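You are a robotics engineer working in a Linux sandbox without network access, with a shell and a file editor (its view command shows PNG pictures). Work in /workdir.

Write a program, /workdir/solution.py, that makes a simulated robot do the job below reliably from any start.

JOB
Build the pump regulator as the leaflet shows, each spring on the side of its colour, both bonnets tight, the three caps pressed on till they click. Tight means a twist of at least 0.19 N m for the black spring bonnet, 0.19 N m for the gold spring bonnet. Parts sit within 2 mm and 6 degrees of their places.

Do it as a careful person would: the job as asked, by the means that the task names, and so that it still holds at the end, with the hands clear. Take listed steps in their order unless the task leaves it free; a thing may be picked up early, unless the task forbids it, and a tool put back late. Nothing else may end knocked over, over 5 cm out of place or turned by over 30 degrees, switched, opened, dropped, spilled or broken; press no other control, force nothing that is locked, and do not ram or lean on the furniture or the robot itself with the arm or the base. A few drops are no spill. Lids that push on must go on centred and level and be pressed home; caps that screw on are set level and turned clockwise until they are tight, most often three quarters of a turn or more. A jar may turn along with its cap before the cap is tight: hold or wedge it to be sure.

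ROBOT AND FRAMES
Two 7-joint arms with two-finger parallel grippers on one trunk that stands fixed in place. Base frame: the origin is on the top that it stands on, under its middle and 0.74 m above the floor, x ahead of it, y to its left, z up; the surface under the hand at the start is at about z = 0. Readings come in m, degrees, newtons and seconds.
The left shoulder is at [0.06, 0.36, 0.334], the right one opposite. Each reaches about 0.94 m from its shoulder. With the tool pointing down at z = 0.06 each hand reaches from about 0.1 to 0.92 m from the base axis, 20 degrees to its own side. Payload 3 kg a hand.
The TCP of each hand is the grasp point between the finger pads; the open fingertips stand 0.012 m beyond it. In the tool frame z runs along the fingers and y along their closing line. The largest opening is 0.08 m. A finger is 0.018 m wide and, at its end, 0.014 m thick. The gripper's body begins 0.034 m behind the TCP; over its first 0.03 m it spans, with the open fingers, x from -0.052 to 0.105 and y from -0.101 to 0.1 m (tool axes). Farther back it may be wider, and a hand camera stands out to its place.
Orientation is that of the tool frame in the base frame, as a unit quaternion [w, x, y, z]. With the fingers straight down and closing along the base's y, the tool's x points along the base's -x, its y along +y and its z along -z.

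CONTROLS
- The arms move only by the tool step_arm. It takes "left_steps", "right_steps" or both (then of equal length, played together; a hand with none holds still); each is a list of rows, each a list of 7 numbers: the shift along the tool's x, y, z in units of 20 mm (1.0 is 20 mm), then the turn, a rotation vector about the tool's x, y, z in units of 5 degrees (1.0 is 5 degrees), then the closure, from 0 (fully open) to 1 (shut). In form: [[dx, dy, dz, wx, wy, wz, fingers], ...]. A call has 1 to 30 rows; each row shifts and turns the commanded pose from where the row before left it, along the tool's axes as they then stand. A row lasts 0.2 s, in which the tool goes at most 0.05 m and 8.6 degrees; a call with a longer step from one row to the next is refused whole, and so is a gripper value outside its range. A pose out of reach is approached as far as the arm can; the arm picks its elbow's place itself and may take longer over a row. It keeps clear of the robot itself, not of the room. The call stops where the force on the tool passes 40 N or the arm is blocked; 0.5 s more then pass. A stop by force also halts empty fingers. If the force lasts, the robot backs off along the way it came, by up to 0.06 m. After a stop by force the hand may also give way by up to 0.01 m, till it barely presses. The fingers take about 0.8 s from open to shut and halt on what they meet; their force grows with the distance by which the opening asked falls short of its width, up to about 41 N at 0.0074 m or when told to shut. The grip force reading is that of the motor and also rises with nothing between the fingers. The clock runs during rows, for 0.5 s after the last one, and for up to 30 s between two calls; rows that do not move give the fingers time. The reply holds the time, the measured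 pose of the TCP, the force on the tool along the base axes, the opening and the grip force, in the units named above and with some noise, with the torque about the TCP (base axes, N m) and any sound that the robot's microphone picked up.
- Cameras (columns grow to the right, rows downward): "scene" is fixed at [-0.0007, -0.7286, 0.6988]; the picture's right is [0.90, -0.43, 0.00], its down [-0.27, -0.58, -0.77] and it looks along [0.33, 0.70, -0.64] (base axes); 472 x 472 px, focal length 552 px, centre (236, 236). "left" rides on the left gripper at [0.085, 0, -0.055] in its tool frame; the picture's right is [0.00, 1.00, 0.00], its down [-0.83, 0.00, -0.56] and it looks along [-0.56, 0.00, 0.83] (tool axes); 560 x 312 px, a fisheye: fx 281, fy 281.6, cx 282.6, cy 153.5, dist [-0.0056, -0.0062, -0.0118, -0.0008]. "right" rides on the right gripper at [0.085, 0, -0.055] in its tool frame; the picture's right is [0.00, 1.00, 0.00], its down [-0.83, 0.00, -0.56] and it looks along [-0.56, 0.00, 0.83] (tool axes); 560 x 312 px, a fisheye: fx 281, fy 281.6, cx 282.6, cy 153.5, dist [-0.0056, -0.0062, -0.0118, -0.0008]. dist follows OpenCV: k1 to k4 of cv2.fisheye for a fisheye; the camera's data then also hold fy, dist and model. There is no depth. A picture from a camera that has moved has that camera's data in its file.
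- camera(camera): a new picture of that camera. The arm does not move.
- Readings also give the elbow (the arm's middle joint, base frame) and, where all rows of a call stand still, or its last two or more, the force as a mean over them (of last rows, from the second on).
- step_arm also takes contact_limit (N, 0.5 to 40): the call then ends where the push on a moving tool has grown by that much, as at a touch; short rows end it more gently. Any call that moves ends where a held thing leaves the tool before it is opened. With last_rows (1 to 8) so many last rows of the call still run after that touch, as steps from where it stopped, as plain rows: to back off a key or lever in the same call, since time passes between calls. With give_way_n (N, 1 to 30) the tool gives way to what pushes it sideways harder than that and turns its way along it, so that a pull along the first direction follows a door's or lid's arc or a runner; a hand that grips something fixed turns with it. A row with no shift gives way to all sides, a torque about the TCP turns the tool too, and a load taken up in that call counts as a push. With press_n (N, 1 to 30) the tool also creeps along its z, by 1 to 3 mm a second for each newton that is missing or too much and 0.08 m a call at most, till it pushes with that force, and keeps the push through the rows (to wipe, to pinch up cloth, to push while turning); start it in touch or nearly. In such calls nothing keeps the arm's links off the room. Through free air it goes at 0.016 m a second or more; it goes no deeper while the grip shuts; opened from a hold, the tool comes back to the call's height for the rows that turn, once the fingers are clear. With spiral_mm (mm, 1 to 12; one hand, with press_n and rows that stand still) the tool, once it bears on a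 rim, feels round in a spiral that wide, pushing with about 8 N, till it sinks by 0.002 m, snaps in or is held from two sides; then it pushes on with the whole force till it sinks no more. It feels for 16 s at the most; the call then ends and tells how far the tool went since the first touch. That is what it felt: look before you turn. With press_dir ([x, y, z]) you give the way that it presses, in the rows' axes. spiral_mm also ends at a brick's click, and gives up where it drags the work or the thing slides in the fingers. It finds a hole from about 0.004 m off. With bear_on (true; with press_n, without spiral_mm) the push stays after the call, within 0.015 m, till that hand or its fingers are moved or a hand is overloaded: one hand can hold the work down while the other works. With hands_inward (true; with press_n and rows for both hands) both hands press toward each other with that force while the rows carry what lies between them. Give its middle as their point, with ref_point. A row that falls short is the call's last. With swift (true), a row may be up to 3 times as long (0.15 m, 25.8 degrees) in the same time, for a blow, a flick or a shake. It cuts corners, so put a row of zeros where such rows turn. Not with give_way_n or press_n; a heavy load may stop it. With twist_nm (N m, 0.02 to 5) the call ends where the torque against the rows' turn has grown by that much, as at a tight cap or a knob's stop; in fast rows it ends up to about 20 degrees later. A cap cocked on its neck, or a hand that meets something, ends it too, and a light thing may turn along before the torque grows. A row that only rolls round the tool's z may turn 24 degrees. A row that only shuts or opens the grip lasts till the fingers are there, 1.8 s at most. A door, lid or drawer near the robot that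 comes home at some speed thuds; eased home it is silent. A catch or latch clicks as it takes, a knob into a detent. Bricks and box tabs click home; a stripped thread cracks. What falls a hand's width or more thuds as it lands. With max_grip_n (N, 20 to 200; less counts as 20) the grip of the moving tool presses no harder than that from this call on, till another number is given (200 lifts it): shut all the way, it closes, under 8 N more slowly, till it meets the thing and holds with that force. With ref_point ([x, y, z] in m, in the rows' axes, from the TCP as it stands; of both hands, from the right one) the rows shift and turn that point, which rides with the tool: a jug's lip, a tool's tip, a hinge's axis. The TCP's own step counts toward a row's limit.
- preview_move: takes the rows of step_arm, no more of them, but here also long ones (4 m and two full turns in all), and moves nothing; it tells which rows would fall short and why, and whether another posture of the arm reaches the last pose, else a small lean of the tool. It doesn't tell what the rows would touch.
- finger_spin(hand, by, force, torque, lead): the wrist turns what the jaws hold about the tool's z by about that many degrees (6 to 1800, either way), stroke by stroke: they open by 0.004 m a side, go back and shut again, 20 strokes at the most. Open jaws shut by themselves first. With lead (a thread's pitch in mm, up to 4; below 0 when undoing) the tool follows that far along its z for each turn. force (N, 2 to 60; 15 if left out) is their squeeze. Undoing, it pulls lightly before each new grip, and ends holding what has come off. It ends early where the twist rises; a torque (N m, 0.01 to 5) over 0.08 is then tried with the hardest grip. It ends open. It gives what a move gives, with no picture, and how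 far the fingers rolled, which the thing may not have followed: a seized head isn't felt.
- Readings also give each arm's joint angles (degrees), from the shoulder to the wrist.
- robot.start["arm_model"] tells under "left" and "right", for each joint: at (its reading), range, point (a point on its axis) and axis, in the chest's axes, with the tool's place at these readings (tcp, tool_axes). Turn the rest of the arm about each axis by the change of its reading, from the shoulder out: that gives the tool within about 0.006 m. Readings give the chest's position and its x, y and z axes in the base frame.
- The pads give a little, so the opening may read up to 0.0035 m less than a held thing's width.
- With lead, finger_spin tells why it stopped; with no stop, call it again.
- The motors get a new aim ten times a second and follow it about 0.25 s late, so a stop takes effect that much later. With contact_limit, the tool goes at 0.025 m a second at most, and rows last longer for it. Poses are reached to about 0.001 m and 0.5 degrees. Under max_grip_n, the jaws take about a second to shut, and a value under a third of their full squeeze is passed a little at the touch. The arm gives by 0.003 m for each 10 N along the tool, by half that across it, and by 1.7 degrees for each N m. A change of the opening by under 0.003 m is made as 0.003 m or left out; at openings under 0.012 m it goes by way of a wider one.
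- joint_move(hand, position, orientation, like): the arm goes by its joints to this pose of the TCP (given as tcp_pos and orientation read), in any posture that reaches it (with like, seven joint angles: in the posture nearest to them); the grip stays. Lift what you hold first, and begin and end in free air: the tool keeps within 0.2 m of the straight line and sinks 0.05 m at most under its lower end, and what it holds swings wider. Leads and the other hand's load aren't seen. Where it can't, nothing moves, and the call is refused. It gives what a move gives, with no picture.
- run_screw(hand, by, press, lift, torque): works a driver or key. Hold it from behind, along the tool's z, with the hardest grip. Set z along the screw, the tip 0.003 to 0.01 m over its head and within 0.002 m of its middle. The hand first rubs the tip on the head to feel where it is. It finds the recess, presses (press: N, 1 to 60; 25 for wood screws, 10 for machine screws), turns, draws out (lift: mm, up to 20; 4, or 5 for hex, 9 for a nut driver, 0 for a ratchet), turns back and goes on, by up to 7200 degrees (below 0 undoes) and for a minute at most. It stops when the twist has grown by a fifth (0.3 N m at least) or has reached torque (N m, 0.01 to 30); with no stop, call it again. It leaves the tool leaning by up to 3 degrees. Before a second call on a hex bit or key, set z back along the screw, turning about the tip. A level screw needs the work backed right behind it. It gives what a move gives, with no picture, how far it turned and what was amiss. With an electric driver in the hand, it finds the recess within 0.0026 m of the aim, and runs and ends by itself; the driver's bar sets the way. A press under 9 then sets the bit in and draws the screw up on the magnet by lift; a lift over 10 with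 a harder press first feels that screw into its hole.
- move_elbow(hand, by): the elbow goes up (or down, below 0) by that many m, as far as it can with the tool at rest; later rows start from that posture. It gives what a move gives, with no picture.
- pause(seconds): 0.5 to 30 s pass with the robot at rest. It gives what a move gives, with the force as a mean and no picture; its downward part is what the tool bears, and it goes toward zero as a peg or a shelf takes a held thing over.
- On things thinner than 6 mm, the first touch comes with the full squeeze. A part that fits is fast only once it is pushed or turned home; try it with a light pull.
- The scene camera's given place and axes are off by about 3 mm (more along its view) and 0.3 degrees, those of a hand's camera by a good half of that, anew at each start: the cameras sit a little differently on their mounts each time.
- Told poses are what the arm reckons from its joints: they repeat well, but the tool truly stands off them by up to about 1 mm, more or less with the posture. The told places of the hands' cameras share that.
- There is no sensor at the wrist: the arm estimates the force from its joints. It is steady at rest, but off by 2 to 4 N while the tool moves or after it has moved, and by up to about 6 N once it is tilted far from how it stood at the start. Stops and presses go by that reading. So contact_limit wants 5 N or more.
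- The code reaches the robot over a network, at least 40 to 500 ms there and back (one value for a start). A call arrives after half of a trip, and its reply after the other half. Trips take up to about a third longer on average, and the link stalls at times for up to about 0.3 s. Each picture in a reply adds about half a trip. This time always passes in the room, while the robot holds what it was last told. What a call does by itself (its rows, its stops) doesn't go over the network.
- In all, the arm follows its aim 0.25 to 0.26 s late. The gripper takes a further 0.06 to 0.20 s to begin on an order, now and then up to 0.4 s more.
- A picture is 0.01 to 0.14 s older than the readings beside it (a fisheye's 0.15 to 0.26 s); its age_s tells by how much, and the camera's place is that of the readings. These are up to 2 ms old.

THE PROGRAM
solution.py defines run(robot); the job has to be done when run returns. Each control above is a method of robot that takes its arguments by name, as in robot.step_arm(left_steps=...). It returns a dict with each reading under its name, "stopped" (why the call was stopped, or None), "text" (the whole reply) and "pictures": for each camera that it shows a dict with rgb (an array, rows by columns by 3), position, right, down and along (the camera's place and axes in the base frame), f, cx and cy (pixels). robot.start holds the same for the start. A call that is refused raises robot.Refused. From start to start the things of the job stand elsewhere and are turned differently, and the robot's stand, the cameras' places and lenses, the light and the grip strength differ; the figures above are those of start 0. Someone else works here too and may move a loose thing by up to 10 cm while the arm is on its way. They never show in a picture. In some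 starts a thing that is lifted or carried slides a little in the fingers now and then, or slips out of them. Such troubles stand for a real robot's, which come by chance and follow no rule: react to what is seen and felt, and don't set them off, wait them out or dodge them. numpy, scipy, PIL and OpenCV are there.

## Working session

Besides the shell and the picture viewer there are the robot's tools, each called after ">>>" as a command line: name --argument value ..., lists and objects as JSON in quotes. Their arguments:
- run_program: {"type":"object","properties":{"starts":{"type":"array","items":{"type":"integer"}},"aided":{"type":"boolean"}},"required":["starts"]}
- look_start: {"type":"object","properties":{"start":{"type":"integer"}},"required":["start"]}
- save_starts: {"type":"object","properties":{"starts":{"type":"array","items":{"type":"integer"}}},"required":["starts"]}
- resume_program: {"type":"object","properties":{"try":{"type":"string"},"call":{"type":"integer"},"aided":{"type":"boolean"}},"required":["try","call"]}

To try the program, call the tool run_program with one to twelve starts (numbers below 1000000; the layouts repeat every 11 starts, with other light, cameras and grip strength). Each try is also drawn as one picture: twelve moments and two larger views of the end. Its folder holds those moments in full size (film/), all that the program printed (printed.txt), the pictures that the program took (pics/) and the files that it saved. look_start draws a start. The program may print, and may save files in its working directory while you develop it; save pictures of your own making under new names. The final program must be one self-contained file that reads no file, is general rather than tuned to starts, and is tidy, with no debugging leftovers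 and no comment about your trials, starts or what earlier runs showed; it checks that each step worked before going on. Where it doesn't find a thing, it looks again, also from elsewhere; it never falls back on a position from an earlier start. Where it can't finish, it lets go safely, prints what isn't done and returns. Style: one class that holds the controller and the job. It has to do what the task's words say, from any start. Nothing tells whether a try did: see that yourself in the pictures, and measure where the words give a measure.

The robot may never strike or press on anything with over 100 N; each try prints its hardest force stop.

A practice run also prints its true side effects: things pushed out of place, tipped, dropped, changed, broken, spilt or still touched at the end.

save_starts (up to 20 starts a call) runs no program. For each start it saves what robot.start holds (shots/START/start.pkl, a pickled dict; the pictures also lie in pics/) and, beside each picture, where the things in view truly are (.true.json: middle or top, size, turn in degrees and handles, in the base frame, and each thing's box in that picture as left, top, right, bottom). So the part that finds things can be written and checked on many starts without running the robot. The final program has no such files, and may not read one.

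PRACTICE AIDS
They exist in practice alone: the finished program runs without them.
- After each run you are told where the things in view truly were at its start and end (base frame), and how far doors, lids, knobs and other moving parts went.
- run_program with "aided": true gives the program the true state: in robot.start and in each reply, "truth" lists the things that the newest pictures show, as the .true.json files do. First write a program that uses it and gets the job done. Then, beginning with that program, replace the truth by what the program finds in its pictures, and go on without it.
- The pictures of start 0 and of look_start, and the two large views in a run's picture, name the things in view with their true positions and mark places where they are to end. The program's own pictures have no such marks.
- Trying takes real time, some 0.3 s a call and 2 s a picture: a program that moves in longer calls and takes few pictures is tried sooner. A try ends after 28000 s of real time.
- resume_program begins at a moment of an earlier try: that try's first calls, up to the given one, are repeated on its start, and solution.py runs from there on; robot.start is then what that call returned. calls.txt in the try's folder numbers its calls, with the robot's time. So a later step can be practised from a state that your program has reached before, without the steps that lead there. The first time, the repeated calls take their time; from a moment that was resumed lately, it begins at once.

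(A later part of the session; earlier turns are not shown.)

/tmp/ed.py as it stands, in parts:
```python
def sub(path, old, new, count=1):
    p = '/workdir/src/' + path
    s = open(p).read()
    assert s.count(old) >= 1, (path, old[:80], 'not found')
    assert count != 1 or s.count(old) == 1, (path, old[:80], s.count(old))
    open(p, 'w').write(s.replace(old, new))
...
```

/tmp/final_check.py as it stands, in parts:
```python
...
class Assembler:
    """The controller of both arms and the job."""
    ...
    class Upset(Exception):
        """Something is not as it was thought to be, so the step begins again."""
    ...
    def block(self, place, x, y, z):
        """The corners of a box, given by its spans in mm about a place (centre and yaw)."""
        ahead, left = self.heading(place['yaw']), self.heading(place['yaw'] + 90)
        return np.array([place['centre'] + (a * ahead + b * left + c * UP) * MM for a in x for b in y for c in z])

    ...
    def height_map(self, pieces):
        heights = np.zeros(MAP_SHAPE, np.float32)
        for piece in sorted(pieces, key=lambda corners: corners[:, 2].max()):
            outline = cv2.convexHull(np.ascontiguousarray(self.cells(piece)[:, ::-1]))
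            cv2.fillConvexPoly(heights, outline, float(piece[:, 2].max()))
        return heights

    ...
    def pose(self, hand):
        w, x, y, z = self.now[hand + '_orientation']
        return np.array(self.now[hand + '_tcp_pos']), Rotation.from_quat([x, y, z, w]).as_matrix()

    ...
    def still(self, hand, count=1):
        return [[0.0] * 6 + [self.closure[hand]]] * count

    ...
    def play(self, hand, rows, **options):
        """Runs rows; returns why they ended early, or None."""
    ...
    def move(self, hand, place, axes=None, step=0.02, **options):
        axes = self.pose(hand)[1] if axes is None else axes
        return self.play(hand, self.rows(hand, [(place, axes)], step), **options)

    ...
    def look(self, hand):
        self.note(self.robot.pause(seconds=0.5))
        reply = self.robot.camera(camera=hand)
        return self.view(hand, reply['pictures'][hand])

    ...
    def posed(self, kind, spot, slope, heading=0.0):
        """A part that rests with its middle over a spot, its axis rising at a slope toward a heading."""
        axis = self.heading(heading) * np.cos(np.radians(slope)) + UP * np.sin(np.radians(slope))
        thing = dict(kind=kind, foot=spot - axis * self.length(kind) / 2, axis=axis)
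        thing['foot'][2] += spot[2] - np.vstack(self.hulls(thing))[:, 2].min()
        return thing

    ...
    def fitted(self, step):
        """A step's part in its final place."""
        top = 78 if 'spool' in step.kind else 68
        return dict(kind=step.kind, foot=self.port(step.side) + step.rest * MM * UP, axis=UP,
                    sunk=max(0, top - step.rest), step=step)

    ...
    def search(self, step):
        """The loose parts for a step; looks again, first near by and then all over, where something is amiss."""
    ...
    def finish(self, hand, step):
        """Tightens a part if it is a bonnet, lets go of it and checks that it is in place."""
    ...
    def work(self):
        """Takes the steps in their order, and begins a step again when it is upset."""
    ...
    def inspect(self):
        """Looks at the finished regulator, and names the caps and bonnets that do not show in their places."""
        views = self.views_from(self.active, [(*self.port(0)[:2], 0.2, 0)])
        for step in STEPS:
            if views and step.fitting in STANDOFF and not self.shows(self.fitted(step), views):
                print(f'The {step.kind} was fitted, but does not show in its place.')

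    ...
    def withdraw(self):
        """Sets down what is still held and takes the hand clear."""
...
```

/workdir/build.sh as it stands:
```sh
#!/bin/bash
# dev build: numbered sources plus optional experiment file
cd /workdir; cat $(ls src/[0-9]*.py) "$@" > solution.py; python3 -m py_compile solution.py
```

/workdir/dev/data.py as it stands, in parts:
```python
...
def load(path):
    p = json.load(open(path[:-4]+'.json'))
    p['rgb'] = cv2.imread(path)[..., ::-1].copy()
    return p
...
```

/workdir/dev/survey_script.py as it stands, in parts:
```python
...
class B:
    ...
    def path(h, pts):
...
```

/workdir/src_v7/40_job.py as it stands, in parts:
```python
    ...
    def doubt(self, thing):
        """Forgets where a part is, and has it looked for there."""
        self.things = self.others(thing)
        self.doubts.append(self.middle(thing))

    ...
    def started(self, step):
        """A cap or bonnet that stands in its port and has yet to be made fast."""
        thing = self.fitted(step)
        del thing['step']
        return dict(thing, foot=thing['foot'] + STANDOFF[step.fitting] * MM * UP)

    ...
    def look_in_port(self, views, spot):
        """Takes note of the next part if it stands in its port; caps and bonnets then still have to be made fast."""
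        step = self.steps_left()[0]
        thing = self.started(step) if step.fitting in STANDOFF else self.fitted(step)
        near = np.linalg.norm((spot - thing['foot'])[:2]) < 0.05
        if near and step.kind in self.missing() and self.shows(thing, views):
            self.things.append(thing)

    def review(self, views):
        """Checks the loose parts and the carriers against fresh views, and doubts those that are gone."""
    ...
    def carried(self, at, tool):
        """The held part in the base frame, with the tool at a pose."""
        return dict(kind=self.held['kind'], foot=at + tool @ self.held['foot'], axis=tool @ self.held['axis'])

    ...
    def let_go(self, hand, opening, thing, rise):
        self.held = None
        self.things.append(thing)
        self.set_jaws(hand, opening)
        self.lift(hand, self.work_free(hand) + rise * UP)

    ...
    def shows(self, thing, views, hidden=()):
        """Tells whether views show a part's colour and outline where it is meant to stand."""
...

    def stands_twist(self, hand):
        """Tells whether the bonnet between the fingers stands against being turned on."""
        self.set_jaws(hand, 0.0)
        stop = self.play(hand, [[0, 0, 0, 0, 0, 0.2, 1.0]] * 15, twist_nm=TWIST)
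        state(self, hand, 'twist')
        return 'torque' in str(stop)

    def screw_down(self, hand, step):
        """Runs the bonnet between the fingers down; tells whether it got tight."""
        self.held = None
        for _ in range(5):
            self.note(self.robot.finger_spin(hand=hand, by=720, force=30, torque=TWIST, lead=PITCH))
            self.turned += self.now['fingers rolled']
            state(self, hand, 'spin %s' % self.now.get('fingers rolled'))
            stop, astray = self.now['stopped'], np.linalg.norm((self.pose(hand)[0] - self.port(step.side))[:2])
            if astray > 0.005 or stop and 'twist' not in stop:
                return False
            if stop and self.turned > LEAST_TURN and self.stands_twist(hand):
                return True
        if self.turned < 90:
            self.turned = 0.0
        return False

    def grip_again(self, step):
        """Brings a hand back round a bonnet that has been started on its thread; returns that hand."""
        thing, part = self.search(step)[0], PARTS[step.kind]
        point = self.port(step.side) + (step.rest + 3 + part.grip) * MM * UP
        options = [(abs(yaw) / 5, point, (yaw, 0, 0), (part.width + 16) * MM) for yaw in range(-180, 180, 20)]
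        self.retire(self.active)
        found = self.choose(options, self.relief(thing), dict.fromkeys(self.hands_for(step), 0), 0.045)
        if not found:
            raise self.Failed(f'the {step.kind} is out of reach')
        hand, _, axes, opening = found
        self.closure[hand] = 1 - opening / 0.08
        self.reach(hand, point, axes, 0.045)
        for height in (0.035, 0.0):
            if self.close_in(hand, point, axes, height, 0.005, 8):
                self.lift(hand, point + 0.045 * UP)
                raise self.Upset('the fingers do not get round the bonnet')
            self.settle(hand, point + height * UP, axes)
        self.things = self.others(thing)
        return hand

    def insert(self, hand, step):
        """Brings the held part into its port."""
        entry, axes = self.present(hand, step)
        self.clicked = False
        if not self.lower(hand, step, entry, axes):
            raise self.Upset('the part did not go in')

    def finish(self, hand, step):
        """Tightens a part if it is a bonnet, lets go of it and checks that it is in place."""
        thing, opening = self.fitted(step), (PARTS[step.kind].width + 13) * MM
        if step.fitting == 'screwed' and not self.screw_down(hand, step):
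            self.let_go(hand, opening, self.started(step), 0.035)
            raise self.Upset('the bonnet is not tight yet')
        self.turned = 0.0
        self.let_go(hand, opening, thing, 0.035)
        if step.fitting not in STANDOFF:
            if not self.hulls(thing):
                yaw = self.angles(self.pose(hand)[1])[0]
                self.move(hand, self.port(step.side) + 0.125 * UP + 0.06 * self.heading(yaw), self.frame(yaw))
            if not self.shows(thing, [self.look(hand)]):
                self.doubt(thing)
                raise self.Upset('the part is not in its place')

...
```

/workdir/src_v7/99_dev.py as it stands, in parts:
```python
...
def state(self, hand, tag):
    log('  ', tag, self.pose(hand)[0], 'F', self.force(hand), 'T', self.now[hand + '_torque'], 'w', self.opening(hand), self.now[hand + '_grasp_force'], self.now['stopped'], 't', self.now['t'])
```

```bash
cd /workdir && grep -h "of 51.0" runs/05[125]_start*/log.txt | sed -E 's/ +peck //; s/F .* w /w /' | awk '{print}' | cut -c1-120 | sort -k4 -n | awk '{print}' | head -120; echo; grep -h "spin " runs/05[125]_start*/log.txt | sed -E 's/F .* w /w /' | cut -c1-200 | head -20
```

```text
(0, 0) sunk 8.6 of 51.0 [0.3211 0.1773 0.1876] w 0.035 34.7 stopped in row 9 (right hand): the force on the tool changed
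(0, 0) sunk 54.9 of 51.0 [0.3223 0.0802 0.1415] w 0.0388 26.7 stopped in row 4 (left hand): the force on the tool change
(0, 0) sunk 55.4 of 51.0 [0.321  0.1769 0.1405] w 0.0344 39.9 stopped in row 4 (right hand): the force on the tool chang
(0, 0) sunk 55.6 of 51.0 [ 0.3197 -0.118   0.1405] w 0.0391 38.2 stopped in row 2 (right hand): the force on the tool ch
(0, 0) sunk 55.6 of 51.0 [0.3202 0.1785 0.1401] w 0.0351 20.9 stopped in row 2 (right hand): the force on the tool chang
(0, 0) sunk 55.6 of 51.0 [0.3208 0.177  0.1401] w 0.035 30.0 stopped in row 4 (right hand): the force on the tool change
(-1.3, 0) sunk 56.0 of 51.0 [0.3214 0.1777 0.1402] w 0.035 35.1 stopped in row 30 (right hand): the force on the tool ch
(0, 0) sunk 56.0 of 51.0 [ 0.3213 -0.0217  0.14  ] w 0.0346 37.6 stopped in row 4 (right hand): the force on the tool ch
(0, 0) sunk 56.0 of 51.0 [0.3209 0.1782 0.1393] w 0.0344 26.9 stopped in row 4 (right hand): the force on the tool chang
(0, 0) sunk 56.1 of 51.0 [0.3201 0.0816 0.1395] w 0.0386 42.5 stopped in row 2 (left hand): the force on the tool change
(0, 0) sunk 56.2 of 51.0 [0.3196 0.032  0.1395] w 0.0385 29.8 stopped in row 30 (left hand): the force on the tool chang
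(0, 0) sunk 57.6 of 51.0 [0.3207 0.0816 0.1383] w 0.0386 34.7 stopped in row 4 (left hand): the force on the tool change
(0, 0) sunk 58.3 of 51.0 [0.3187 0.0818 0.1371] w 0.0384 29.6 stopped in row 4 (left hand): the force on the tool change
(0, 0) sunk 58.3 of 51.0 [0.3193 0.0821 0.1373] w 0.0389 21.6 stopped in row 4 (left hand): the force on the tool change
(0, 0) sunk 58.3 of 51.0 [0.3194 0.0819 0.1375] w 0.0386 40.9 stopped in row 4 (right hand): the force on the tool chang
(0, 0) sunk 58.4 of 51.0 [ 0.32   -0.0181  0.1374] w 0.0388 30.6 stopped in row 4 (right hand): the force on the tool ch
(0, 0) sunk 58.4 of 51.0 [ 0.32   -0.1183  0.1373] w 0.0382 24.6 stopped in row 3 (left hand): the force on the tool cha
(0, 0) sunk 58.4 of 51.0 [0.3195 0.0781 0.1384] w 0.0346 22.0 stopped in row 3 (right hand): the force on the tool chang
(0, 0) sunk 58.4 of 51.0 [0.3196 0.1784 0.1372] w 0.0347 39.9 stopped in row 3 (right hand): the force on the tool chang
(0, 0) sunk 58.4 of 51.0 [0.3199 0.1775 0.1375] w 0.0344 43.0 stopped in row 3 (right hand): the force on the tool chang
(0, 0) sunk 58.5 of 51.0 [ 0.3195 -0.1181  0.137 ] w 0.0389 26.0 stopped in row 4 (left hand): the force on the tool cha
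(0, 0) sunk 58.5 of 51.0 [ 0.32   -0.0218  0.1378] w 0.035 22.4 stopped in row 3 (right hand): the force on the tool cha
(0, 0) sunk 58.5 of 51.0 [ 0.3206 -0.1182  0.1381] w 0.0386 22.0 stopped in row 4 (right hand): the force on the tool ch
(0, 0) sunk 58.5 of 51.0 [0.3199 0.0818 0.1375] w 0.039 39.6 stopped in row 3 (right hand): the force on the tool change
(0, 0) sunk 58.5 of 51.0 [0.3199 0.082  0.1373] w 0.0387 42.1 stopped in row 3 (left hand): the force on the tool change
(0, 0) sunk 58.6 of 51.0 [ 0.3196 -0.0221  0.1367] w 0.0351 34.1 stopped in row 4 (right hand): the force on the tool ch
(0, 0) sunk 58.6 of 51.0 [ 0.3202 -0.0223  0.1373] w 0.0351 24.0 stopped in row 3 (left hand): the force on the tool cha
(0, 0) sunk 58.6 of 51.0 [ 0.3206 -0.1178  0.1375] w 0.0386 41.8 stopped in row 4 (right hand): the force on the tool ch
(0, 0) sunk 58.6 of 51.0 [0.319  0.1786 0.1371] w 0.0347 42.6 stopped in row 4 (right hand): the force on the tool chang
(0, 0) sunk 58.6 of 51.0 [0.319  0.1786 0.138 ] w 0.0346 41.5 stopped in row 3 (right hand): the force on the tool chang
(0, 0) sunk 58.6 of 51.0 [0.3194 0.0819 0.1377] w 0.0384 31.0 stopped in row 3 (right hand): the force on the tool chang
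(0, 0) sunk 58.6 of 51.0 [0.3195 0.0812 0.1372] w 0.0386 39.0 stopped in row 3 (left hand): the force on the tool change
(0, 0) sunk 58.6 of 51.0 [0.3199 0.0779 0.1374] w 0.0352 22.5 stopped in row 4 (right hand): the force on the tool chang
(0, 0) sunk 58.7 of 51.0 [ 0.3188 -0.1179  0.1376] w 0.0384 34.0 stopped in row 3 (right hand): the force on the tool ch
(0, 0) sunk 58.7 of 51.0 [ 0.3192 -0.0182  0.1369] w 0.0385 22.3 stopped in row 4 (right hand): the force on the tool ch
(0, 0) sunk 58.7 of 51.0 [ 0.3196 -0.0179  0.1376] w 0.0385 29.9 stopped in row 3 (right hand): the force on the tool ch
(0, 0) sunk 58.7 of 51.0 [ 0.3203 -0.1179  0.1377] w 0.0384 22.7 stopped in row 3 (right hand): the force on the tool ch
(0, 0) sunk 58.7 of 51.0 [ 0.3205 -0.0219  0.1377] w 0.0344 38.8 stopped in row 4 (right hand): the force on the tool ch
(0, 0) sunk 58.7 of 51.0 [ 0.3207 -0.0219  0.1375] w 0.0347 41.5 stopped in row 4 (right hand): the force on the tool ch
(0, 0) sunk 58.7 of 51.0 [0.3183 0.1779 0.1374] w 0.0346 39.8 stopped in row 4 (right hand): the force on the tool chang
(0, 0) sunk 58.7 of 51.0 [0.3191 0.178  0.1378] w 0.035 32.0 stopped in row 3 (right hand): the force on the tool change
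(0, 0) sunk 58.7 of 51.0 [0.3192 0.1286 0.1376] w 0.035 22.2 stopped in row 4 (left hand): the force on the tool changed
(0, 0) sunk 58.7 of 51.0 [0.3195 0.0326 0.137 ] w 0.0385 21.5 stopped in row 4 (left hand): the force on the tool change
(0, 0) sunk 58.7 of 51.0 [0.3198 0.0779 0.1372] w 0.035 31.4 stopped in row 3 (right hand): the force on the tool change
(0, 0) sunk 58.7 of 51.0 [0.3198 0.1783 0.1373] w 0.0348 28.0 stopped in row 3 (right hand): the force on the tool chang
(0, 0) sunk 58.7 of 51.0 [0.32   0.1779 0.1374] w 0.0347 33.2 stopped in row 3 (right hand): the force on the tool chang
(0, 0) sunk 58.7 of 51.0 [0.3201 0.0776 0.1368] w 0.0351 42.7 stopped in row 3 (right hand): the force on the tool chang
(0, 0) sunk 58.8 of 51.0 [ 0.3197 -0.022   0.1373] w 0.0351 37.4 stopped in row 4 (right hand): the force on the tool ch
(0, 0) sunk 58.8 of 51.0 [ 0.32   -0.1177  0.137 ] w 0.0389 37.2 stopped in row 3 (right hand): the force on the tool ch
(0, 0) sunk 58.8 of 51.0 [ 0.3201 -0.022   0.1371] w 0.0349 26.2 stopped in row 4 (left hand): the force on the tool cha
(0, 0) sunk 58.8 of 51.0 [ 0.3203 -0.0183  0.1379] w 0.0391 43.1 stopped in row 3 (right hand): the force on the tool ch
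(0, 0) sunk 58.8 of 51.0 [0.3185 0.1777 0.1362] w 0.035 43.2 stopped in row 4 (right hand): the force on the tool change
(0, 0) sunk 58.8 of 51.0 [0.3197 0.0821 0.1382] w 0.0388 43.3 stopped in row 3 (left hand): the force on the tool change
(0, 0) sunk 58.8 of 51.0 [0.3197 0.1281 0.1374] w 0.0343 29.7 stopped in row 3 (left hand): the force on the tool change
(0, 0) sunk 58.8 of 51.0 [0.3198 0.1781 0.1374] w 0.0348 31.4 stopped in row 4 (right hand): the force on the tool chang
(0, 0) sunk 58.8 of 51.0 [0.32   0.0822 0.1371] w 0.0389 41.3 stopped in row 4 (left hand): the force on the tool change
(0, 0) sunk 58.8 of 51.0 [0.3215 0.0822 0.1372] w 0.0385 28.0 stopped in row 3 (left hand): the force on the tool change
(0, 0) sunk 58.9 of 51.0 [ 0.3205 -0.118   0.1371] w 0.0387 38.7 stopped in row 3 (right hand): the force on the tool ch
(0, 0) sunk 58.9 of 51.0 [0.3191 0.0783 0.1364] w 0.0344 30.0 stopped in row 3 (right hand): the force on the tool chang
(0, 0) sunk 58.9 of 51.0 [0.3195 0.1279 0.1365] w 0.035 31.0 stopped in row 3 (left hand): the force on the tool changed
(0, 0) sunk 58.9 of 51.0 [0.3198 0.082  0.1369] w 0.0391 31.5 stopped in row 4 (right hand): the force on the tool chang
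(0, 0) sunk 58.9 of 51.0 [0.32   0.0318 0.1366] w 0.0388 30.9 stopped in row 3 (left hand): the force on the tool change
(0, 0) sunk 58.9 of 51.0 [0.3204 0.0819 0.1365] w 0.0384 42.9 stopped in row 4 (left hand): the force on the tool change
(0, 0) sunk 59.0 of 51.0 [ 0.3201 -0.0222  0.1371] w 0.035 21.9 stopped in row 3 (right hand): the force on the tool cha
(0, 0) sunk 59.0 of 51.0 [0.3192 0.0825 0.137 ] w 0.0386 34.0 stopped in row 3 (left hand): the force on the tool change
(0, 0) sunk 59.1 of 51.0 [ 0.3195 -0.0178  0.138 ] w 0.0387 21.8 stopped in row 3 (right hand): the force on the tool ch
(0, 0) sunk 59.1 of 51.0 [0.3203 0.1775 0.1369] w 0.035 42.1 stopped in row 4 (right hand): the force on the tool change
(0, 0) sunk 59.2 of 51.0 [0.3192 0.0821 0.1366] w 0.0384 40.0 stopped in row 3 (left hand): the force on the tool change
(0, 0) sunk 59.2 of 51.0 [0.3192 0.1776 0.1378] w 0.0351 42.1 stopped in row 3 (right hand): the force on the tool chang

   spin 720.0 [0.321  0.1776 0.1414] w 0.0542 0.1 None t 1150.8
   spin 720.0 [0.3203 0.1767 0.1434] w 0.0521 0.1 None t 1203.0
   spin 12.0 [0.3196 0.1764 0.1434] w 0.0521 0.0 the twist at the wrist rose to the torque asked for t 1225.5
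   spin 720.0 [0.3201 0.0822 0.1338] w 0.0583 0.0 None t 1410.0
   spin 671.0 [0.3205 0.082  0.1307] w 0.059 0.0 the twist at the wrist rose to the torque asked for t 1470.7
   spin 720.0 [0.3201 0.1776 0.1376] w 0.0536 0.1 None t 1485.3
   spin 720.0 [0.3192 0.1776 0.1352] w 0.0536 0.1 None t 1539.3
   spin 25.0 [0.3197 0.1778 0.1351] w 0.0531 0.1 the twist at the wrist rose to the torque asked for t 1554.2
   spin 720.0 [0.3205 0.0821 0.1337] w 0.06 0.0 None t 1764.2
   spin 675.0 [0.3199 0.0817 0.1319] w 0.06 0.0 the twist at the wrist rose to the torque asked for t 1823.9
   spin 720.0 [0.32   0.0779 0.135 ] w 0.054 0.0 None t 1154.2
   spin 677.0 [0.3199 0.0779 0.132 ] w 0.0533 0.0 the twist at the wrist rose to the torque asked for t 1214.1
   spin 720.0 [ 0.3203 -0.0183  0.1341] w 0.0585 0.1 None t 1451.2
   spin 676.0 [ 0.3209 -0.0166  0.1317] w 0.0588 0.1 the twist at the wrist rose to the torque asked for t 1509.9
   spin 720.0 [ 0.321  -0.0222  0.1355] w 0.0538 0.0 None t 1255.3
   spin 677.0 [ 0.3206 -0.0214  0.1324] w 0.0529 0.0 the twist at the wrist rose to the torque asked for t 1314.3
   spin 720.0 [ 0.3202 -0.1181  0.1351] w 0.0594 0.1 None t 1471.7
   spin 683.0 [ 0.32   -0.1188  0.1318] w 0.0591 0.0 the twist at the wrist rose to the torque asked for t 1533.0
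   spin 460.0 [0.3192 0.1272 0.1351] w 0.035 30.6 the arm has no room for the strokes t 943.4
   spin 720.0 [0.3197 0.1277 0.1322] w 0.0536 0.0 None t 1037.0
```

```bash
cd /workdir && ls runs/058_start162/pics && python3 - <<'E'
import cv2,numpy as np,glob,os
ps=sorted(glob.glob('runs/058_start162/pics/*.png'))
ims=[]
for p in ps:
    im=cv2.imread(p); im=cv2.resize(im,(560,312)) if 'scene' not in p else cv2.resize(im[100:412,:],(560,370))[:312]
    cv2.putText(im,os.path.basename(p),(5,300),0,0.7,(0,0,255),2); ims.append(im)
while len(ims)%2: ims.append(ims[0]*0)
cv2.imwrite('/tmp/a.png',np.vstack([np.hstack(ims[k:k+2]) for k in range(0,len(ims),2)]))
E
```

```text
608_right.json
608_right.png
609_scene.json
609_scene.png
611_right.json
611_right.png
612_scene.json
612_scene.png
```

View /tmp/a.png

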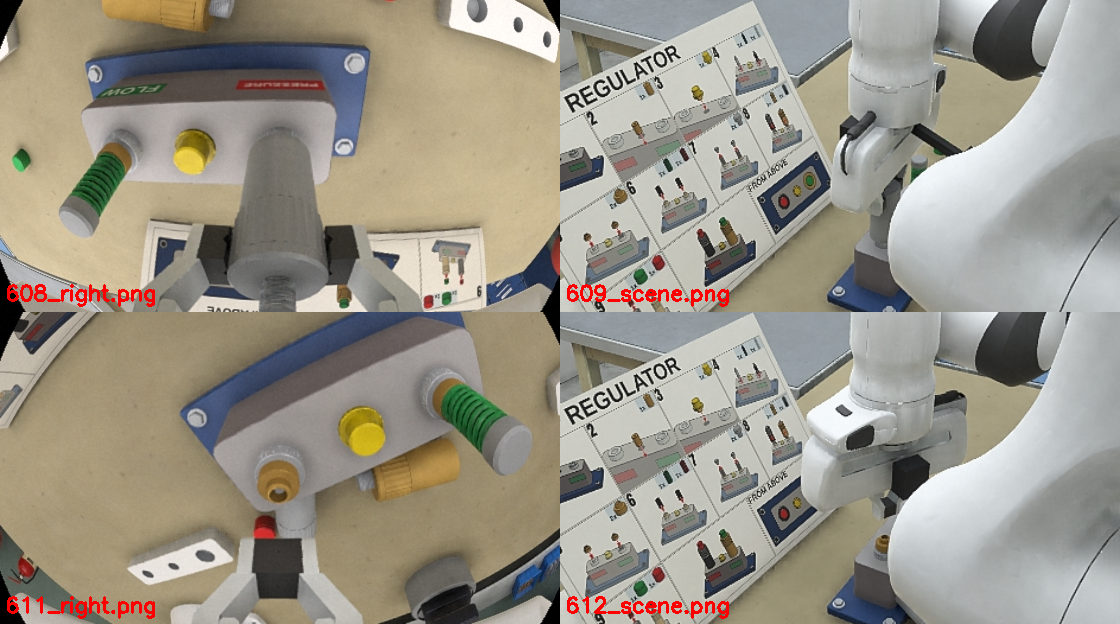

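```bash
cd /workdir && cat > solution.py <<'E'
import numpy as np
def show(tag, r):
    print(tag, '\n'.join(l for l in r['text'].split('\n') if not l.startswith(('left', 'chest', 'truth', 'right_el', 'right_joint', 'right joints')))[:1200])
    for t in r.get('truth') or []:
        if any(k in t['name'] for k in ('black', 'red reg', 'guide', 'seat')): print('   ', t['name'], t['centre'], t.get('tilt'))
def run(robot):
    show('start', robot.start)
    show('spiral', robot.step_arm(right_steps=[[0,0,0,0,0,0,1.0]]*2, press_n=6, spiral_mm=3))
    show('cam', robot.camera(camera='right'))
    show('spiral again', robot.step_arm(right_steps=[[0,0,0,0,0,0,1.0]]*2, press_n=6, spiral_mm=3))
    show('cam', robot.camera(camera='right'))
    for k in range(2):
        show('spin', robot.finger_spin(hand='right', by=720, force=30, torque=0.3, lead=1.5))
    show('cam', robot.camera(camera='right'))
E
```

```text
(no output)
```

>>> resume_program --try "057_start162" --call 553 --aided true

```text
start 162: the program ran to its end; ended at 1068 s after 7 calls; force stops 0; side effects: none; picture: runs/059_start162/film.png
truly, at the start (base frame, m): pressure spool middle [0.225, -0.211, 0.033], turned -83.0 degrees; spring seat middle [0.376, 0.257, 0.008], turned 117.0 degrees; red regulator spring middle [0.345, -0.161, 0.018], turned 70.0 degrees; spring guide middle [0.357, -0.355, 0.011], turned 172.0 degrees; flow spool middle [0.316, 0.276, 0.027], turned -5.0 degrees; spring seat middle [0.399, 0.053, 0.008], turned 66.0 degrees; green regulator spring middle [0.335, 0.159, 0.018], turned 35.0 degrees; black spring bonnet middle [0.399, 0.134, 0.017], turned -104.0 degrees; red tamper cap middle [0.229, 0.147, 0.009], turned -116.0 degrees; gold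 spring bonnet middle [0.237, 0.007, 0.019], turned -105.0 degrees; green tamper cap middle [0.376, -0.245, 0.009], turned -94.0 degrees; jet cap middle [0.171, -0.02, 0.012], turned 14.0 degrees; regulator leaflet middle [0.567, 0.135, 0.133], turned -94.0 degrees; left spool carrier middle [0.231, -0.261, 0.009], turned -83.0 degrees
truly, at the end (base frame, m): spring guide middle [0.321, -0.018, 0.122], turned 64.0 degrees; spring seat middle [0.32, -0.018, 0.086], turned 116.0 degrees; green regulator spring middle [0.321, -0.018, 0.105], turned -76.0 degrees; black spring bonnet middle [0.32, 0.078, 0.109], turned 144.0 degrees; red tamper cap middle [0.229, 0.147, 0.009], turned -116.0 degrees; gold spring bonnet middle [0.237, 0.007, 0.019], turned -105.0 degrees; green tamper cap middle [0.376, -0.245, 0.009], turned -94.0 degrees; jet cap middle [0.32, 0.03, 0.071], turned 173.0 degrees; right spool carrier middle [0.23, 0.27, 0.009], turned -90.0 degrees; regulator leaflet middle [0.567, 0.135, 0.133], turned -94.0 degrees; left spool carrier middle [0.231, -0.261, 0.009], turned -83.0 degrees
86] 0
    black spring bonnet [0.322, 0.078, 0.119] 0
spiral t: 950.1
right_tcp_pos: [0.3199, 0.0777, 0.137]
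right_orientation: [0.0, -0.003, 1.0, 0.0]
right_contact_force: [1.2, 2.4, -4.5]
right_mean force: [0.21, -0.2, 2.35]
right_torque: [-0.19, -0.01, -0.22]
right_grip_width: 0.0352
right_grasp_force: 19.4
the right tool went since the first touch: [-0.0023, 0.0002, -0.0036]
stopped in row 2 (right hand): it sank and bears again, or is held from two sides; the commanded pose is now the measured one
    spring guide [0.321, -0.018, 0.122] 0
    spring seat [0.32, -0.018, 0.086] 0
    black spring bonnet [0.32, 0.078, 0.115] 0
cam taken
    spring guide [0.321, -0.018, 0.122] 0
    spring seat [0.32, -0.018, 0.086] 0
    black spring bonnet [0.32, 0.078, 0.115] 0
spiral again t: 965.5
right_tcp_pos: [0.3155, 0.0793, 0.1383]
right_orientation: [-0.005, 0.01, 1.0, -0.014]
right_contact_force: [-0.1, -0.1, -3.6]
right_mean force: [0.98, 1.0, 2.12]
right_torque: [-0.16, -0.25, -0.04]
right_grip_width: 0.0348
right_grasp_force: 19.4
the right tool went since the first touch: [-0.0045, 0.0018, 0.0012]
stopped in row 2 (right hand): it sank and bears again, or is held from two sides; the commanded pose is now the measured one
    spring guide [0.321, -0.018, 0.122] 0
    spring seat [0.32, -0.018, 0.086] 0
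    black spring bonnet [0.317, 0.079, 0.116] 4
cam taken
    spring guide [0.321, -0.018, 0.122] 0
    spring seat [0.32, -0.018, 0.086] 0
    black spring bonnet [0.317, 0.079, 0.116] 4
spin t: 1016.2
right_tcp_pos: [0.3208, 0.0779, 0.1361]
right_orientation: [-0.003, 0.016, 1.0, -0.008]
right_contact_force: [-0.4, 1.9, -1.6]
right_mean force: [-0.22, 1.57, -1.45]
right_torque: [-0.37, -0.09, 0.03]
right_grip_width: 0.0532
right_grasp_force: 0.0
fingers rolled: 720.0
strokes: 5
    spring guide [0.321, -0.018, 0.122] 0
    spring seat [0.32, -0.018, 0.086] 0
    black spring bonnet [0.32, 0.078, 0.112] 0
spin t: 1067.7
right_tcp_pos: [0.3211, 0.0776, 0.1333]
right_orientation: [-0.006, 0.021, 1.0, -0.008]
right_contact_force: [1.1, -0.7, -0.9]
right_mean force: [0.71, -0.47, -1.16]
right_torque: [0.02, 0.34, 0.01]
right_grip_width: 0.0532
right_grasp_force: 0.1
fingers rolled: 720.0
strokes: 5
    spring guide [0.321, -0.018, 0.122] 0
    spring seat [0.32, -0.018, 0.086] 0
    black spring bonnet [0.32, 0.078, 0.109] 0
cam taken
    spring guide [0.321, -0.018, 0.122] 0
    spring seat [0.32, -0.018, 0.086] 0
    black spring bonnet [0.32, 0.078, 0.109] 0
```

```bash
cd /workdir && cat > solution.py <<'E'
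import numpy as np
def show(tag, r):
    print(tag, '\n'.join(l for l in r['text'].split('\n') if not l.startswith(('left', 'chest', 'truth', 'right_el', 'right_joint', 'right joints')))[:1200])
    for t in r.get('truth') or []:
        if any(k in t['name'] for k in ('black', 'red reg', 'guide', 'seat')): print('   ', t['name'], t['centre'], t.get('tilt'))
def run(robot):
    show('start', robot.start)
    show('cam', robot.camera(camera='right'))
    show('spiral', robot.step_arm(right_steps=[[0,0,0,0,0,0,1.0]]*2, press_n=6, spiral_mm=2))
    show('cam', robot.camera(camera='right'))
E
```

```text
(no output)
```

>>> resume_program --try "057_start162" --call 549 --aided true

```text
start 162: the program ran to its end; ended at 943 s after 3 calls; force stops 0; side effects: rg bonnet red is still touched; picture: runs/060_start162/film.png
truly, at the start (base frame, m): pressure spool middle [0.225, -0.211, 0.033], turned -83.0 degrees; spring seat middle [0.376, 0.257, 0.008], turned 117.0 degrees; red regulator spring middle [0.345, -0.161, 0.018], turned 70.0 degrees; spring guide middle [0.357, -0.355, 0.011], turned 172.0 degrees; flow spool middle [0.316, 0.276, 0.027], turned -5.0 degrees; spring seat middle [0.399, 0.053, 0.008], turned 66.0 degrees; green regulator spring middle [0.335, 0.159, 0.018], turned 35.0 degrees; black spring bonnet middle [0.399, 0.134, 0.017], turned -104.0 degrees; red tamper cap middle [0.229, 0.147, 0.009], turned -116.0 degrees; gold spring bonnet middle [0.237, 0.007, 0.019], turned -105.0 degrees; green tamper cap middle [0.376, -0.245, 0.009], turned -94.0 degrees; jet cap middle [0.171, -0.02, 0.012], turned 14.0 degrees; regulator leaflet middle [0.567, 0.135, 0.133], turned -94.0 degrees; left spool carrier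 middle [0.231, -0.261, 0.009], turned -83.0 degrees
truly, at the end (base frame, m): spring seat middle [0.32, 0.078, 0.086], turned 67.0 degrees; red regulator spring middle [0.321, 0.078, 0.105], turned -59.0 degrees; spring guide middle [0.321, -0.018, 0.122], turned 64.0 degrees; flow spool middle [0.32, -0.018, 0.062], turned -82.0 degrees; spring seat middle [0.32, -0.018, 0.086], turned 116.0 degrees; green regulator spring middle [0.321, -0.018, 0.105], turned -76.0 degrees; black spring bonnet middle [0.319, 0.079, 0.116], turned 136.0 degrees; red tamper cap middle [0.229, 0.147, 0.009], turned -116.0 degrees; gold spring bonnet middle [0.237, 0.007, 0.019], turned -105.0 degrees; green tamper cap middle [0.376, -0.245, 0.009], turned -94.0 degrees; jet cap middle [0.32, 0.03, 0.071], turned 173.0 degrees; right spool carrier middle [0.23, 0.27, 0.009], turned -90.0 degrees; regulator leaflet middle [0.567, 0.135, 0.133], turned -94.0 degrees; left spool carrier middle [0.231, -0.261, 0.009], turned -83.0 degrees
start t: 933.0
right_tcp_pos: [0.3202, 0.0777, 0.1502]
right_orientation: [0.0, 0.001, 1.0, 0.002]
right_contact_force: [-0.4, -0.4, -2.6]
right_torque: [0.05, 0.01, -0.08]
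right_grip_width: 0.0352
right_grasp_force: 20.4
stopped in row 28 (right hand): the force on the tool changed by as much as was asked; the commanded pose now lies on the row's line, as far along as the tool got
    spring seat [0.32, 0.078, 0.086] 0
    red regulator spring [0.321, 0.078, 0.105] 0
    spring guide [0.321, -0.018, 0.122] 0
    spring seat [0.32, -0.018, 0.086] 0
    black spring bonnet [0.32, 0.078, 0.129] 0
cam taken
    spring seat [0.32, 0.078, 0.086] 0
    red regulator spring [0.321, 0.078, 0.105] 0
    spring guide [0.321, -0.018, 0.122] 0
    spring seat [0.32, -0.018, 0.086] 0
    black spring bonnet [0.32, 0.078, 0.129] 0
spiral t: 942.4
right_tcp_pos: [0.3181, 0.0793, 0.1377]
right_orientation: [-0.003, 0.003, 1.0, -0.013]
right_contact_force: [2.0, -1.1, -0.4]
right_mean force: [0.92, 1.89, 2.04]
right_torque: [-0.05, 0.05, -0.09]
right_grip_width: 0.0352
right_grasp_force: 19.9
the right tool went since the first touch: [-0.0023, 0.0016, 0.0005]
stopped in row 2 (right hand): it sank and bears again, or is held from two sides; the commanded pose is now the measured one
    spring seat [0.32, 0.078, 0.086] 0
    red regulator spring [0.321, 0.078, 0.105] 0
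    spring guide [0.321, -0.018, 0.122] 0
    spring seat [0.32, -0.018, 0.086] 0
    black spring bonnet [0.319, 0.079, 0.116] 2
cam taken
    spring seat [0.32, 0.078, 0.086] 0
    red regulator spring [0.321, 0.078, 0.105] 0
    spring guide [0.321, -0.018, 0.122] 0
    spring seat [0.32, -0.018, 0.086] 0
    black spring bonnet [0.319, 0.079, 0.116] 2
```

```bash
cd /workdir && python3 - <<'E'
import glob,re,collections
fails=[];ok=collections.defaultdict(list)
for f in sorted(glob.glob('runs/0[3-5]*_start*/log.txt')):
    step=None
    L=open(f).read().split('\n')
    for i,l in enumerate(L):
        if l.startswith('====='): step=l[6:30]
        m=re.search(r'peck (\(.*?\)) sunk (\S+) of (\S+) (\[.*?\]) F (\[.*?\])',l)
        if m:
            s,o=float(m[2]),float(m[3]); F=[float(v) for v in m[5][1:-1].split()]
            kind=re.sub(r' -?\d.*','',step or '')
            if s<o: fails.append((kind,f[5:17],m[1],s,o,F, L[i+1].strip()[:40]))
            else: ok[kind].append(F[2])
import numpy as np
for k,v in ok.items(): print(k,len(v),np.percentile(v,[0,10,50,90,100]))
for x in sorted(fails):
    if 'bonnet' in x[0] or 'regulator' in x[0] or 'guide' in x[0]: print(x)
E
```

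```text
damping jet 74 [-1.3  -0.74  0.9   2.3   3.2 ]
jet cap 81 [-2.4 -0.7  1.   3.1  3.9]
flow spool 75 [-3.   -1.3   0.5   1.86  3.3 ]
spring seat 194 [-1.7 -0.6  0.8  2.5  6.3]
red regulator spring 106 [-2.2  -0.7   1.15  2.5   5.5 ]
green regulator spring - 106 [-1.6  -0.75  0.8   2.6   6.2 ]
spring guide 210 [-2.8  -0.71  1.    2.62  6.6 ]
black spring bonnet 103 [-5.6 -3.5 -2.  -0.3  1.5]
gold spring bonnet 101 [-5.  -3.9 -2.4 -0.4  2.2]
red tamper cap 67 [-1.8  -0.9   1.1   3.14  5.  ]
green tamper cap 49 [-2.3  -0.24  1.4   3.04  4.6 ]
pressure spool 80 [-2.8  -0.54  0.6   1.71  3.2 ]
('black spring bonnet', '055_start158', '(0, 0)', 8.6, 51.0, [-0.8, 0.3, -0.3], 'peck (-1.3, 0) sunk 56.0 of 51.0 [0.3214')
('green regulator spring -', '044_start97/', '(-1.3, 0)', 2.2, 2.8, [-1.4, 0.2, 0.5], 'peck (1.3, 0) sunk 2.2 of 2.8 [ 0.3189 -')
('green regulator spring -', '044_start97/', '(0, 0)', 2.1, 2.8, [-2.3, 0.0, 3.9], 'peck (-1.3, 0) sunk 2.2 of 2.8 [ 0.3215 ')
('green regulator spring -', '044_start97/', '(0, 0)', 2.2, 2.8, [-1.1, -0.2, -0.3], 'peck (0, 1.2) sunk 2.5 of 2.8 [ 0.3199 -')
('green regulator spring -', '044_start97/', '(0, 1.2)', 2.5, 2.8, [-1.9, 1.5, 0.6], 'peck (0, -1.2) sunk 4.5 of 2.8 [ 0.3193 ')
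('green regulator spring -', '044_start97/', '(1.3, 0)', 2.2, 2.8, [-0.2, 0.9, 0.9], 'peck (0, 0) sunk 2.2 of 2.8 [ 0.32   -0.')
('green regulator spring -', '045_start100', '(0, 0)', -2.1, 2.8, [2.1, 0.2, 0.5], 'peck (-1.3, 0) sunk 6.6 of 2.8 [ 0.3217 ')
('green regulator spring -', '050_start125', '(0, 0)', -0.4, 2.8, [0.7, -1.7, 0.8], 'peck (-1.3, 0) sunk 5.6 of 2.8 [0.3209 0')
('green regulator spring -', '051_start125', '(0, 0)', -0.4, 2.8, [2.3, -1.2, 0.6], 'peck (-1.3, 0) sunk 5.6 of 2.8 [0.3209 0')
('red regulator spring', '038_start77/', '(0, 0)', 0.1, 2.8, [0.6, 1.6, -0.2], 'peck (-1.3, 0) sunk 6.2 of 2.8 [ 0.3171 ')
('red regulator spring', '050_start116', '(-1.3, 0)', -0.1, 2.8, [0.2, -0.2, -1.0], 'peck (1.3, 0) sunk 6.1 of 2.8 [0.3196 0.')
('red regulator spring', '050_start116', '(0, 0)', -0.1, 2.8, [-0.2, 0.8, 0.1], 'peck (-1.3, 0) sunk -0.1 of 2.8 [0.3226 ')
('spring guide', '050_start116', '(-1.3, 0)', -0.2, 6.5, [1.1, 0.3, -0.1], 'peck (1.3, 0) sunk 12.2 of 6.5 [0.3197 0')
('spring guide', '050_start116', '(0, 0)', 0.0, 6.5, [-0.3, 0.3, -0.8], 'peck (-1.3, 0) sunk -0.2 of 6.5 [0.3224 ')
('spring guide', '052_start139', '(-1.3, 0)', 0.2, 6.5, [0.3, 0.1, -1.1], 'peck (1.3, 0) sunk 12.3 of 6.5 [0.3193 0')
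('spring guide', '052_start139', '(0, 0)', -0.0, 6.5, [-0.6, 2.6, -1.4], 'peck (-1.3, 0) sunk 0.2 of 6.5 [0.3212 0')
```

```bash
cd /workdir && cat /tmp/ed.py && python3 - <<'E'
import sys; sys.path.insert(0,'/tmp')
from ed import *
sub('40_job.py', '''    def stands_twist(self, hand):''', '''    def find_thread(self, hand, step):
        """Feels the held bonnet down onto its thread if it stands on the rim of the boss."""
        at, tool = self.pose(hand)
        if self.carried(at, tool)['foot'][2] > self.started(step)['foot'][2] + 0.0018:
            self.play(hand, self.still(hand, 2), press_n=6, spiral_mm=3, press_dir=(-tool[2]).tolist())
            state(self, hand, 'THREAD from %s' % at)
            if self.pose(hand)[0][2] > at[2] - 0.001:
                self.move(hand, at, tool, 0.002)

    def stands_twist(self, hand):''')
sub('40_job.py', '''        """Runs the bonnet between the fingers down; tells whether it got tight."""
        self.held = None
''', '''        """Runs the bonnet between the fingers down; tells whether it got tight."""
        if self.held:
            self.find_thread(hand, step)
        self.held = None
''')
sub('40_job.py', '''        thing, part = self.search(step)[0], PARTS[step.kind]
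''', '''        thing, part = self.search(step)[0], PARTS[step.kind]
        if np.linalg.norm(thing['foot'] - self.started(step)['foot']) > 0.005:
            self.turned = 0.0
            raise self.Upset('the bonnet has come off')
''')
sub('40_job.py', '''            self.let_go(hand, opening, self.started(step), 0.035)
            raise self.Upset('the bonnet is not tight yet')
''', '''            thing = self.started(step)
            self.let_go(hand, opening, thing, 0.035)
            if not self.shows(thing, [self.look(hand)]):
                self.doubt(thing)
            raise self.Upset('the bonnet is not tight yet')
''')
E
diff src_v7/40_job.py src/40_job.py; grep -l "not tight yet" runs/0[45]*/log.txt; grep -h -B3 "not tight yet" runs/0[45]*/log.txt | sed -E 's/F .* w /w /' | cut -c1-180 | head -60
```

```text
def sub(path, old, new, count=1):
    p = '/workdir/src/' + path
    s = open(p).read()
    assert s.count(old) >= 1, (path, old[:80], 'not found')
    assert count != 1 or s.count(old) == 1, (path, old[:80], s.count(old))
    open(p, 'w').write(s.replace(old, new))
def between(path, start, end, new):
    p = '/workdir/src/' + path
    s = open(p).read()
    assert s.count(start) == 1, (start, s.count(start))
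    i = s.index(start); j = s.index(end, i + 1) if end else len(s)
    open(p, 'w').write(s[:i] + new + s[j:])
471a472,480
>     def find_thread(self, hand, step):
>         """Feels the held bonnet down onto its thread if it stands on the rim of the boss."""
>         at, tool = self.pose(hand)
>         if self.carried(at, tool)['foot'][2] > self.started(step)['foot'][2] + 0.0018:
>             self.play(hand, self.still(hand, 2), press_n=6, spiral_mm=3, press_dir=(-tool[2]).tolist())
>             state(self, hand, 'THREAD from %s' % at)
>             if self.pose(hand)[0][2] > at[2] - 0.001:
>                 self.move(hand, at, tool, 0.002)
> 
480a490,491
>         if self.held:
>             self.find_thread(hand, step)
497a509,511
>         if np.linalg.norm(thing['foot'] - self.started(step)['foot']) > 0.005:
>             self.turned = 0.0
>             raise self.Upset('the bonnet has come off')
526c540,543
<             self.let_go(hand, opening, self.started(step), 0.035)
---
>             thing = self.started(step)
>             self.let_go(hand, opening, thing, 0.035)
>             if not self.shows(thing, [self.look(hand)]):
>                 self.doubt(thing)
runs/044_start96/log.txt
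runs/051_start131/log.txt
   shows spring guide 0.55 [np.float64(0.77)]
   peck (0, 0) sunk 58.5 of 51.0 [ 0.3189 -0.0182  0.1376] w 0.0391 21.1 stopped in row 3 (right hand): the force on the tool changed by as much as was asked; the commanded pose no
   spin 73.0 [ 0.3202 -0.0187  0.1392] w 0.0382 21.3 the force on the tool passed its limit at 43 N (the readings are from after the stop); the commanded pose is now the measured o
UPSET the bonnet is not tight yet
--
   shows spring guide 0.61 [np.float64(0.84)]
   peck (0, 0) sunk 58.9 of 51.0 [0.3195 0.1279 0.1365] w 0.035 31.0 stopped in row 3 (left hand): the force on the tool changed by as much as was asked; the commanded pose now lie
   spin 460.0 [0.3192 0.1272 0.1351] w 0.035 30.6 the arm has no room for the strokes t 943.4
UPSET the bonnet is not tight yet
```

```bash
cd /workdir && cat > src/exp13.py <<'E'


def run(robot):
    a = Assembler(robot)
    h = a.active = 'right'
    a.closure[h] = 1.0
    a.body = dict(centre=np.array([0.32, 0.03, 0.0]), yaw=0.0)
    for k in SIDE: a.cameras[k]['body'] = a.body
    a.leaflet = dict(centre=np.array([0.47, 0.142, 0.0]), yaw=-4.0)
    a.carriers = [dict(centre=np.array([0.23, 0.27, 0]), yaw=-90.0), dict(centre=np.array([0.231, -0.261, 0]), yaw=-83.0)]
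    a.bench = a.height_map([a.block(ORIGIN, (-40, 660), (-500, 600), (0, 1000))]) > 0
    a.things = [a.fitted(s) for s in STEPS[:10]] + [a.posed('red tamper cap', np.array([0.229, 0.147, 0]), 90), a.posed('green tamper cap', np.array([0.376, -0.245, 0]), 90),
        a.posed('gold spring bonnet', np.array([0.237, 0.007, 0]), 1, 75)]
    for k, c in a.cameras.items(): c['bench'] = np.array([1.12, 1.04, 0.83], np.float32)
    a.held = None if TOPPLE else dict(kind='black spring bonnet', foot=np.array([0, 0, 0.064]), axis=-UP, width=0.0352)
    try:
        a.finish(h, STEPS[10])
    except a.Upset as e:
        log('UPSET', e)
    try:
        a.work()
        a.inspect()
    except a.Failed as e:
        print('failed', e)
    a.withdraw()
TOPPLE = True
E
python3 - <<'E'
import pickle,glob
p=sorted(glob.glob('/workdir/runs/055_start151/s0*.pkl'))[40]
s=pickle.load(open(p,'rb'))['state']; print(s['cameras'], s['leaflet'], [ (t['kind'],t['axis']) for t in s['things'] if 'bonnet' in t['kind']])
import cv2,numpy as np
for n in ('542_left','588_right'):
    im=cv2.imread(f'/workdir/runs/057_start162/pics/{n}.png')[...,::-1].astype(float)
    a=im[20:110,60:200].reshape(-1,3) if 'left' in n else im[20:110,400:500].reshape(-1,3)
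    print(n,np.median(a/(a.mean(1,keepdims=True)+1),0))
E
```

```text
{'left': {'offset': array([ 0.00281357,  0.00043449, -0.00422639]), 'turn': array([[ 0.999996  ,  0.00176656, -0.00221053],
       [-0.00177001,  0.99999722, -0.00155875],
       [ 0.00220777,  0.00156265,  0.99999634]]), 'bench': array([1.2076923, 1.0295454, 0.7406484], dtype=float32), 'body': {'centre': array([0.32040788, 0.03025588, 0.        ]), 'yaw': np.float64(0.02470481966566897)}}, 'right': {'offset': array([-0.00022311,  0.00034157, -0.00268499]), 'turn': array([[ 0.99999403,  0.00214336, -0.00270955],
       [-0.00213854,  0.99999612,  0.0017834 ],
       [ 0.00271336, -0.00177759,  0.99999474]]), 'bench': array([1.1744422, 1.0362595, 0.7712551], dtype=float32), 'body': {'centre': array([0.32038162, 0.02966883, 0.        ]), 'yaw': np.float64(0.08822180947690783)}}} {'centre': array([0.47354224, 0.14031676, 0.        ]), 'yaw': np.float64(-3.6471919681071534)} [('gold spring bonnet', array([0.25039487, 0.96798648, 0.01745241])), ('black spring bonnet', array([0.24685439, 0.96889541, 0.01745241]))]
542_left [1.14102564 1.02822581 0.8125    ]
588_right [1.1258427  1.03184713 0.82236842]
```

```bash
cd /workdir && sed -i 's/\[1.12, 1.04, 0.83\]/[1.135, 1.03, 0.817]/' src/exp13.py && ./build.sh src/exp13.py
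```

```text
(no output)
```

>>> resume_program --try "057_start162" --call 553 --aided true

```text
start 162: the program ran to its end; ended at 1405 s after 149 calls; force stops 0; side effects: none; picture: runs/061_start162/film.png
truly, at the start (base frame, m): pressure spool middle [0.225, -0.211, 0.033], turned -83.0 degrees; spring seat middle [0.376, 0.257, 0.008], turned 117.0 degrees; red regulator spring middle [0.345, -0.161, 0.018], turned 70.0 degrees; spring guide middle [0.357, -0.355, 0.011], turned 172.0 degrees; flow spool middle [0.316, 0.276, 0.027], turned -5.0 degrees; spring seat middle [0.399, 0.053, 0.008], turned 66.0 degrees; green regulator spring middle [0.335, 0.159, 0.018], turned 35.0 degrees; black spring bonnet middle [0.399, 0.134, 0.017], turned -104.0 degrees; red tamper cap middle [0.229, 0.147, 0.009], turned -116.0 degrees; gold spring bonnet middle [0.237, 0.007, 0.019], turned -105.0 degrees; green tamper cap middle [0.376, -0.245, 0.009], turned -94.0 degrees; jet cap middle [0.171, -0.02, 0.012], turned 14.0 degrees; regulator leaflet middle [0.567, 0.135, 0.133], turned -94.0 degrees; left spool carrier middle [0.231, -0.261, 0.009], turned -83.0 degrees
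truly, at the end (base frame, m): black spring bonnet middle [0.32, 0.078, 0.109], turned 111.0 degrees; red tamper cap middle [0.32, 0.078, 0.148], turned -116.0 degrees; gold spring bonnet middle [0.32, -0.018, 0.109], turned 1.0 degrees; green tamper cap middle [0.32, -0.018, 0.148], turned -101.0 degrees; jet cap middle [0.32, 0.03, 0.071], turned 173.0 degrees; valve coil middle [0.364, -0.86, 0.022], turned -90.0 degrees; valve coil middle [0.364, -0.935, 0.022], turned -90.0 degrees
```

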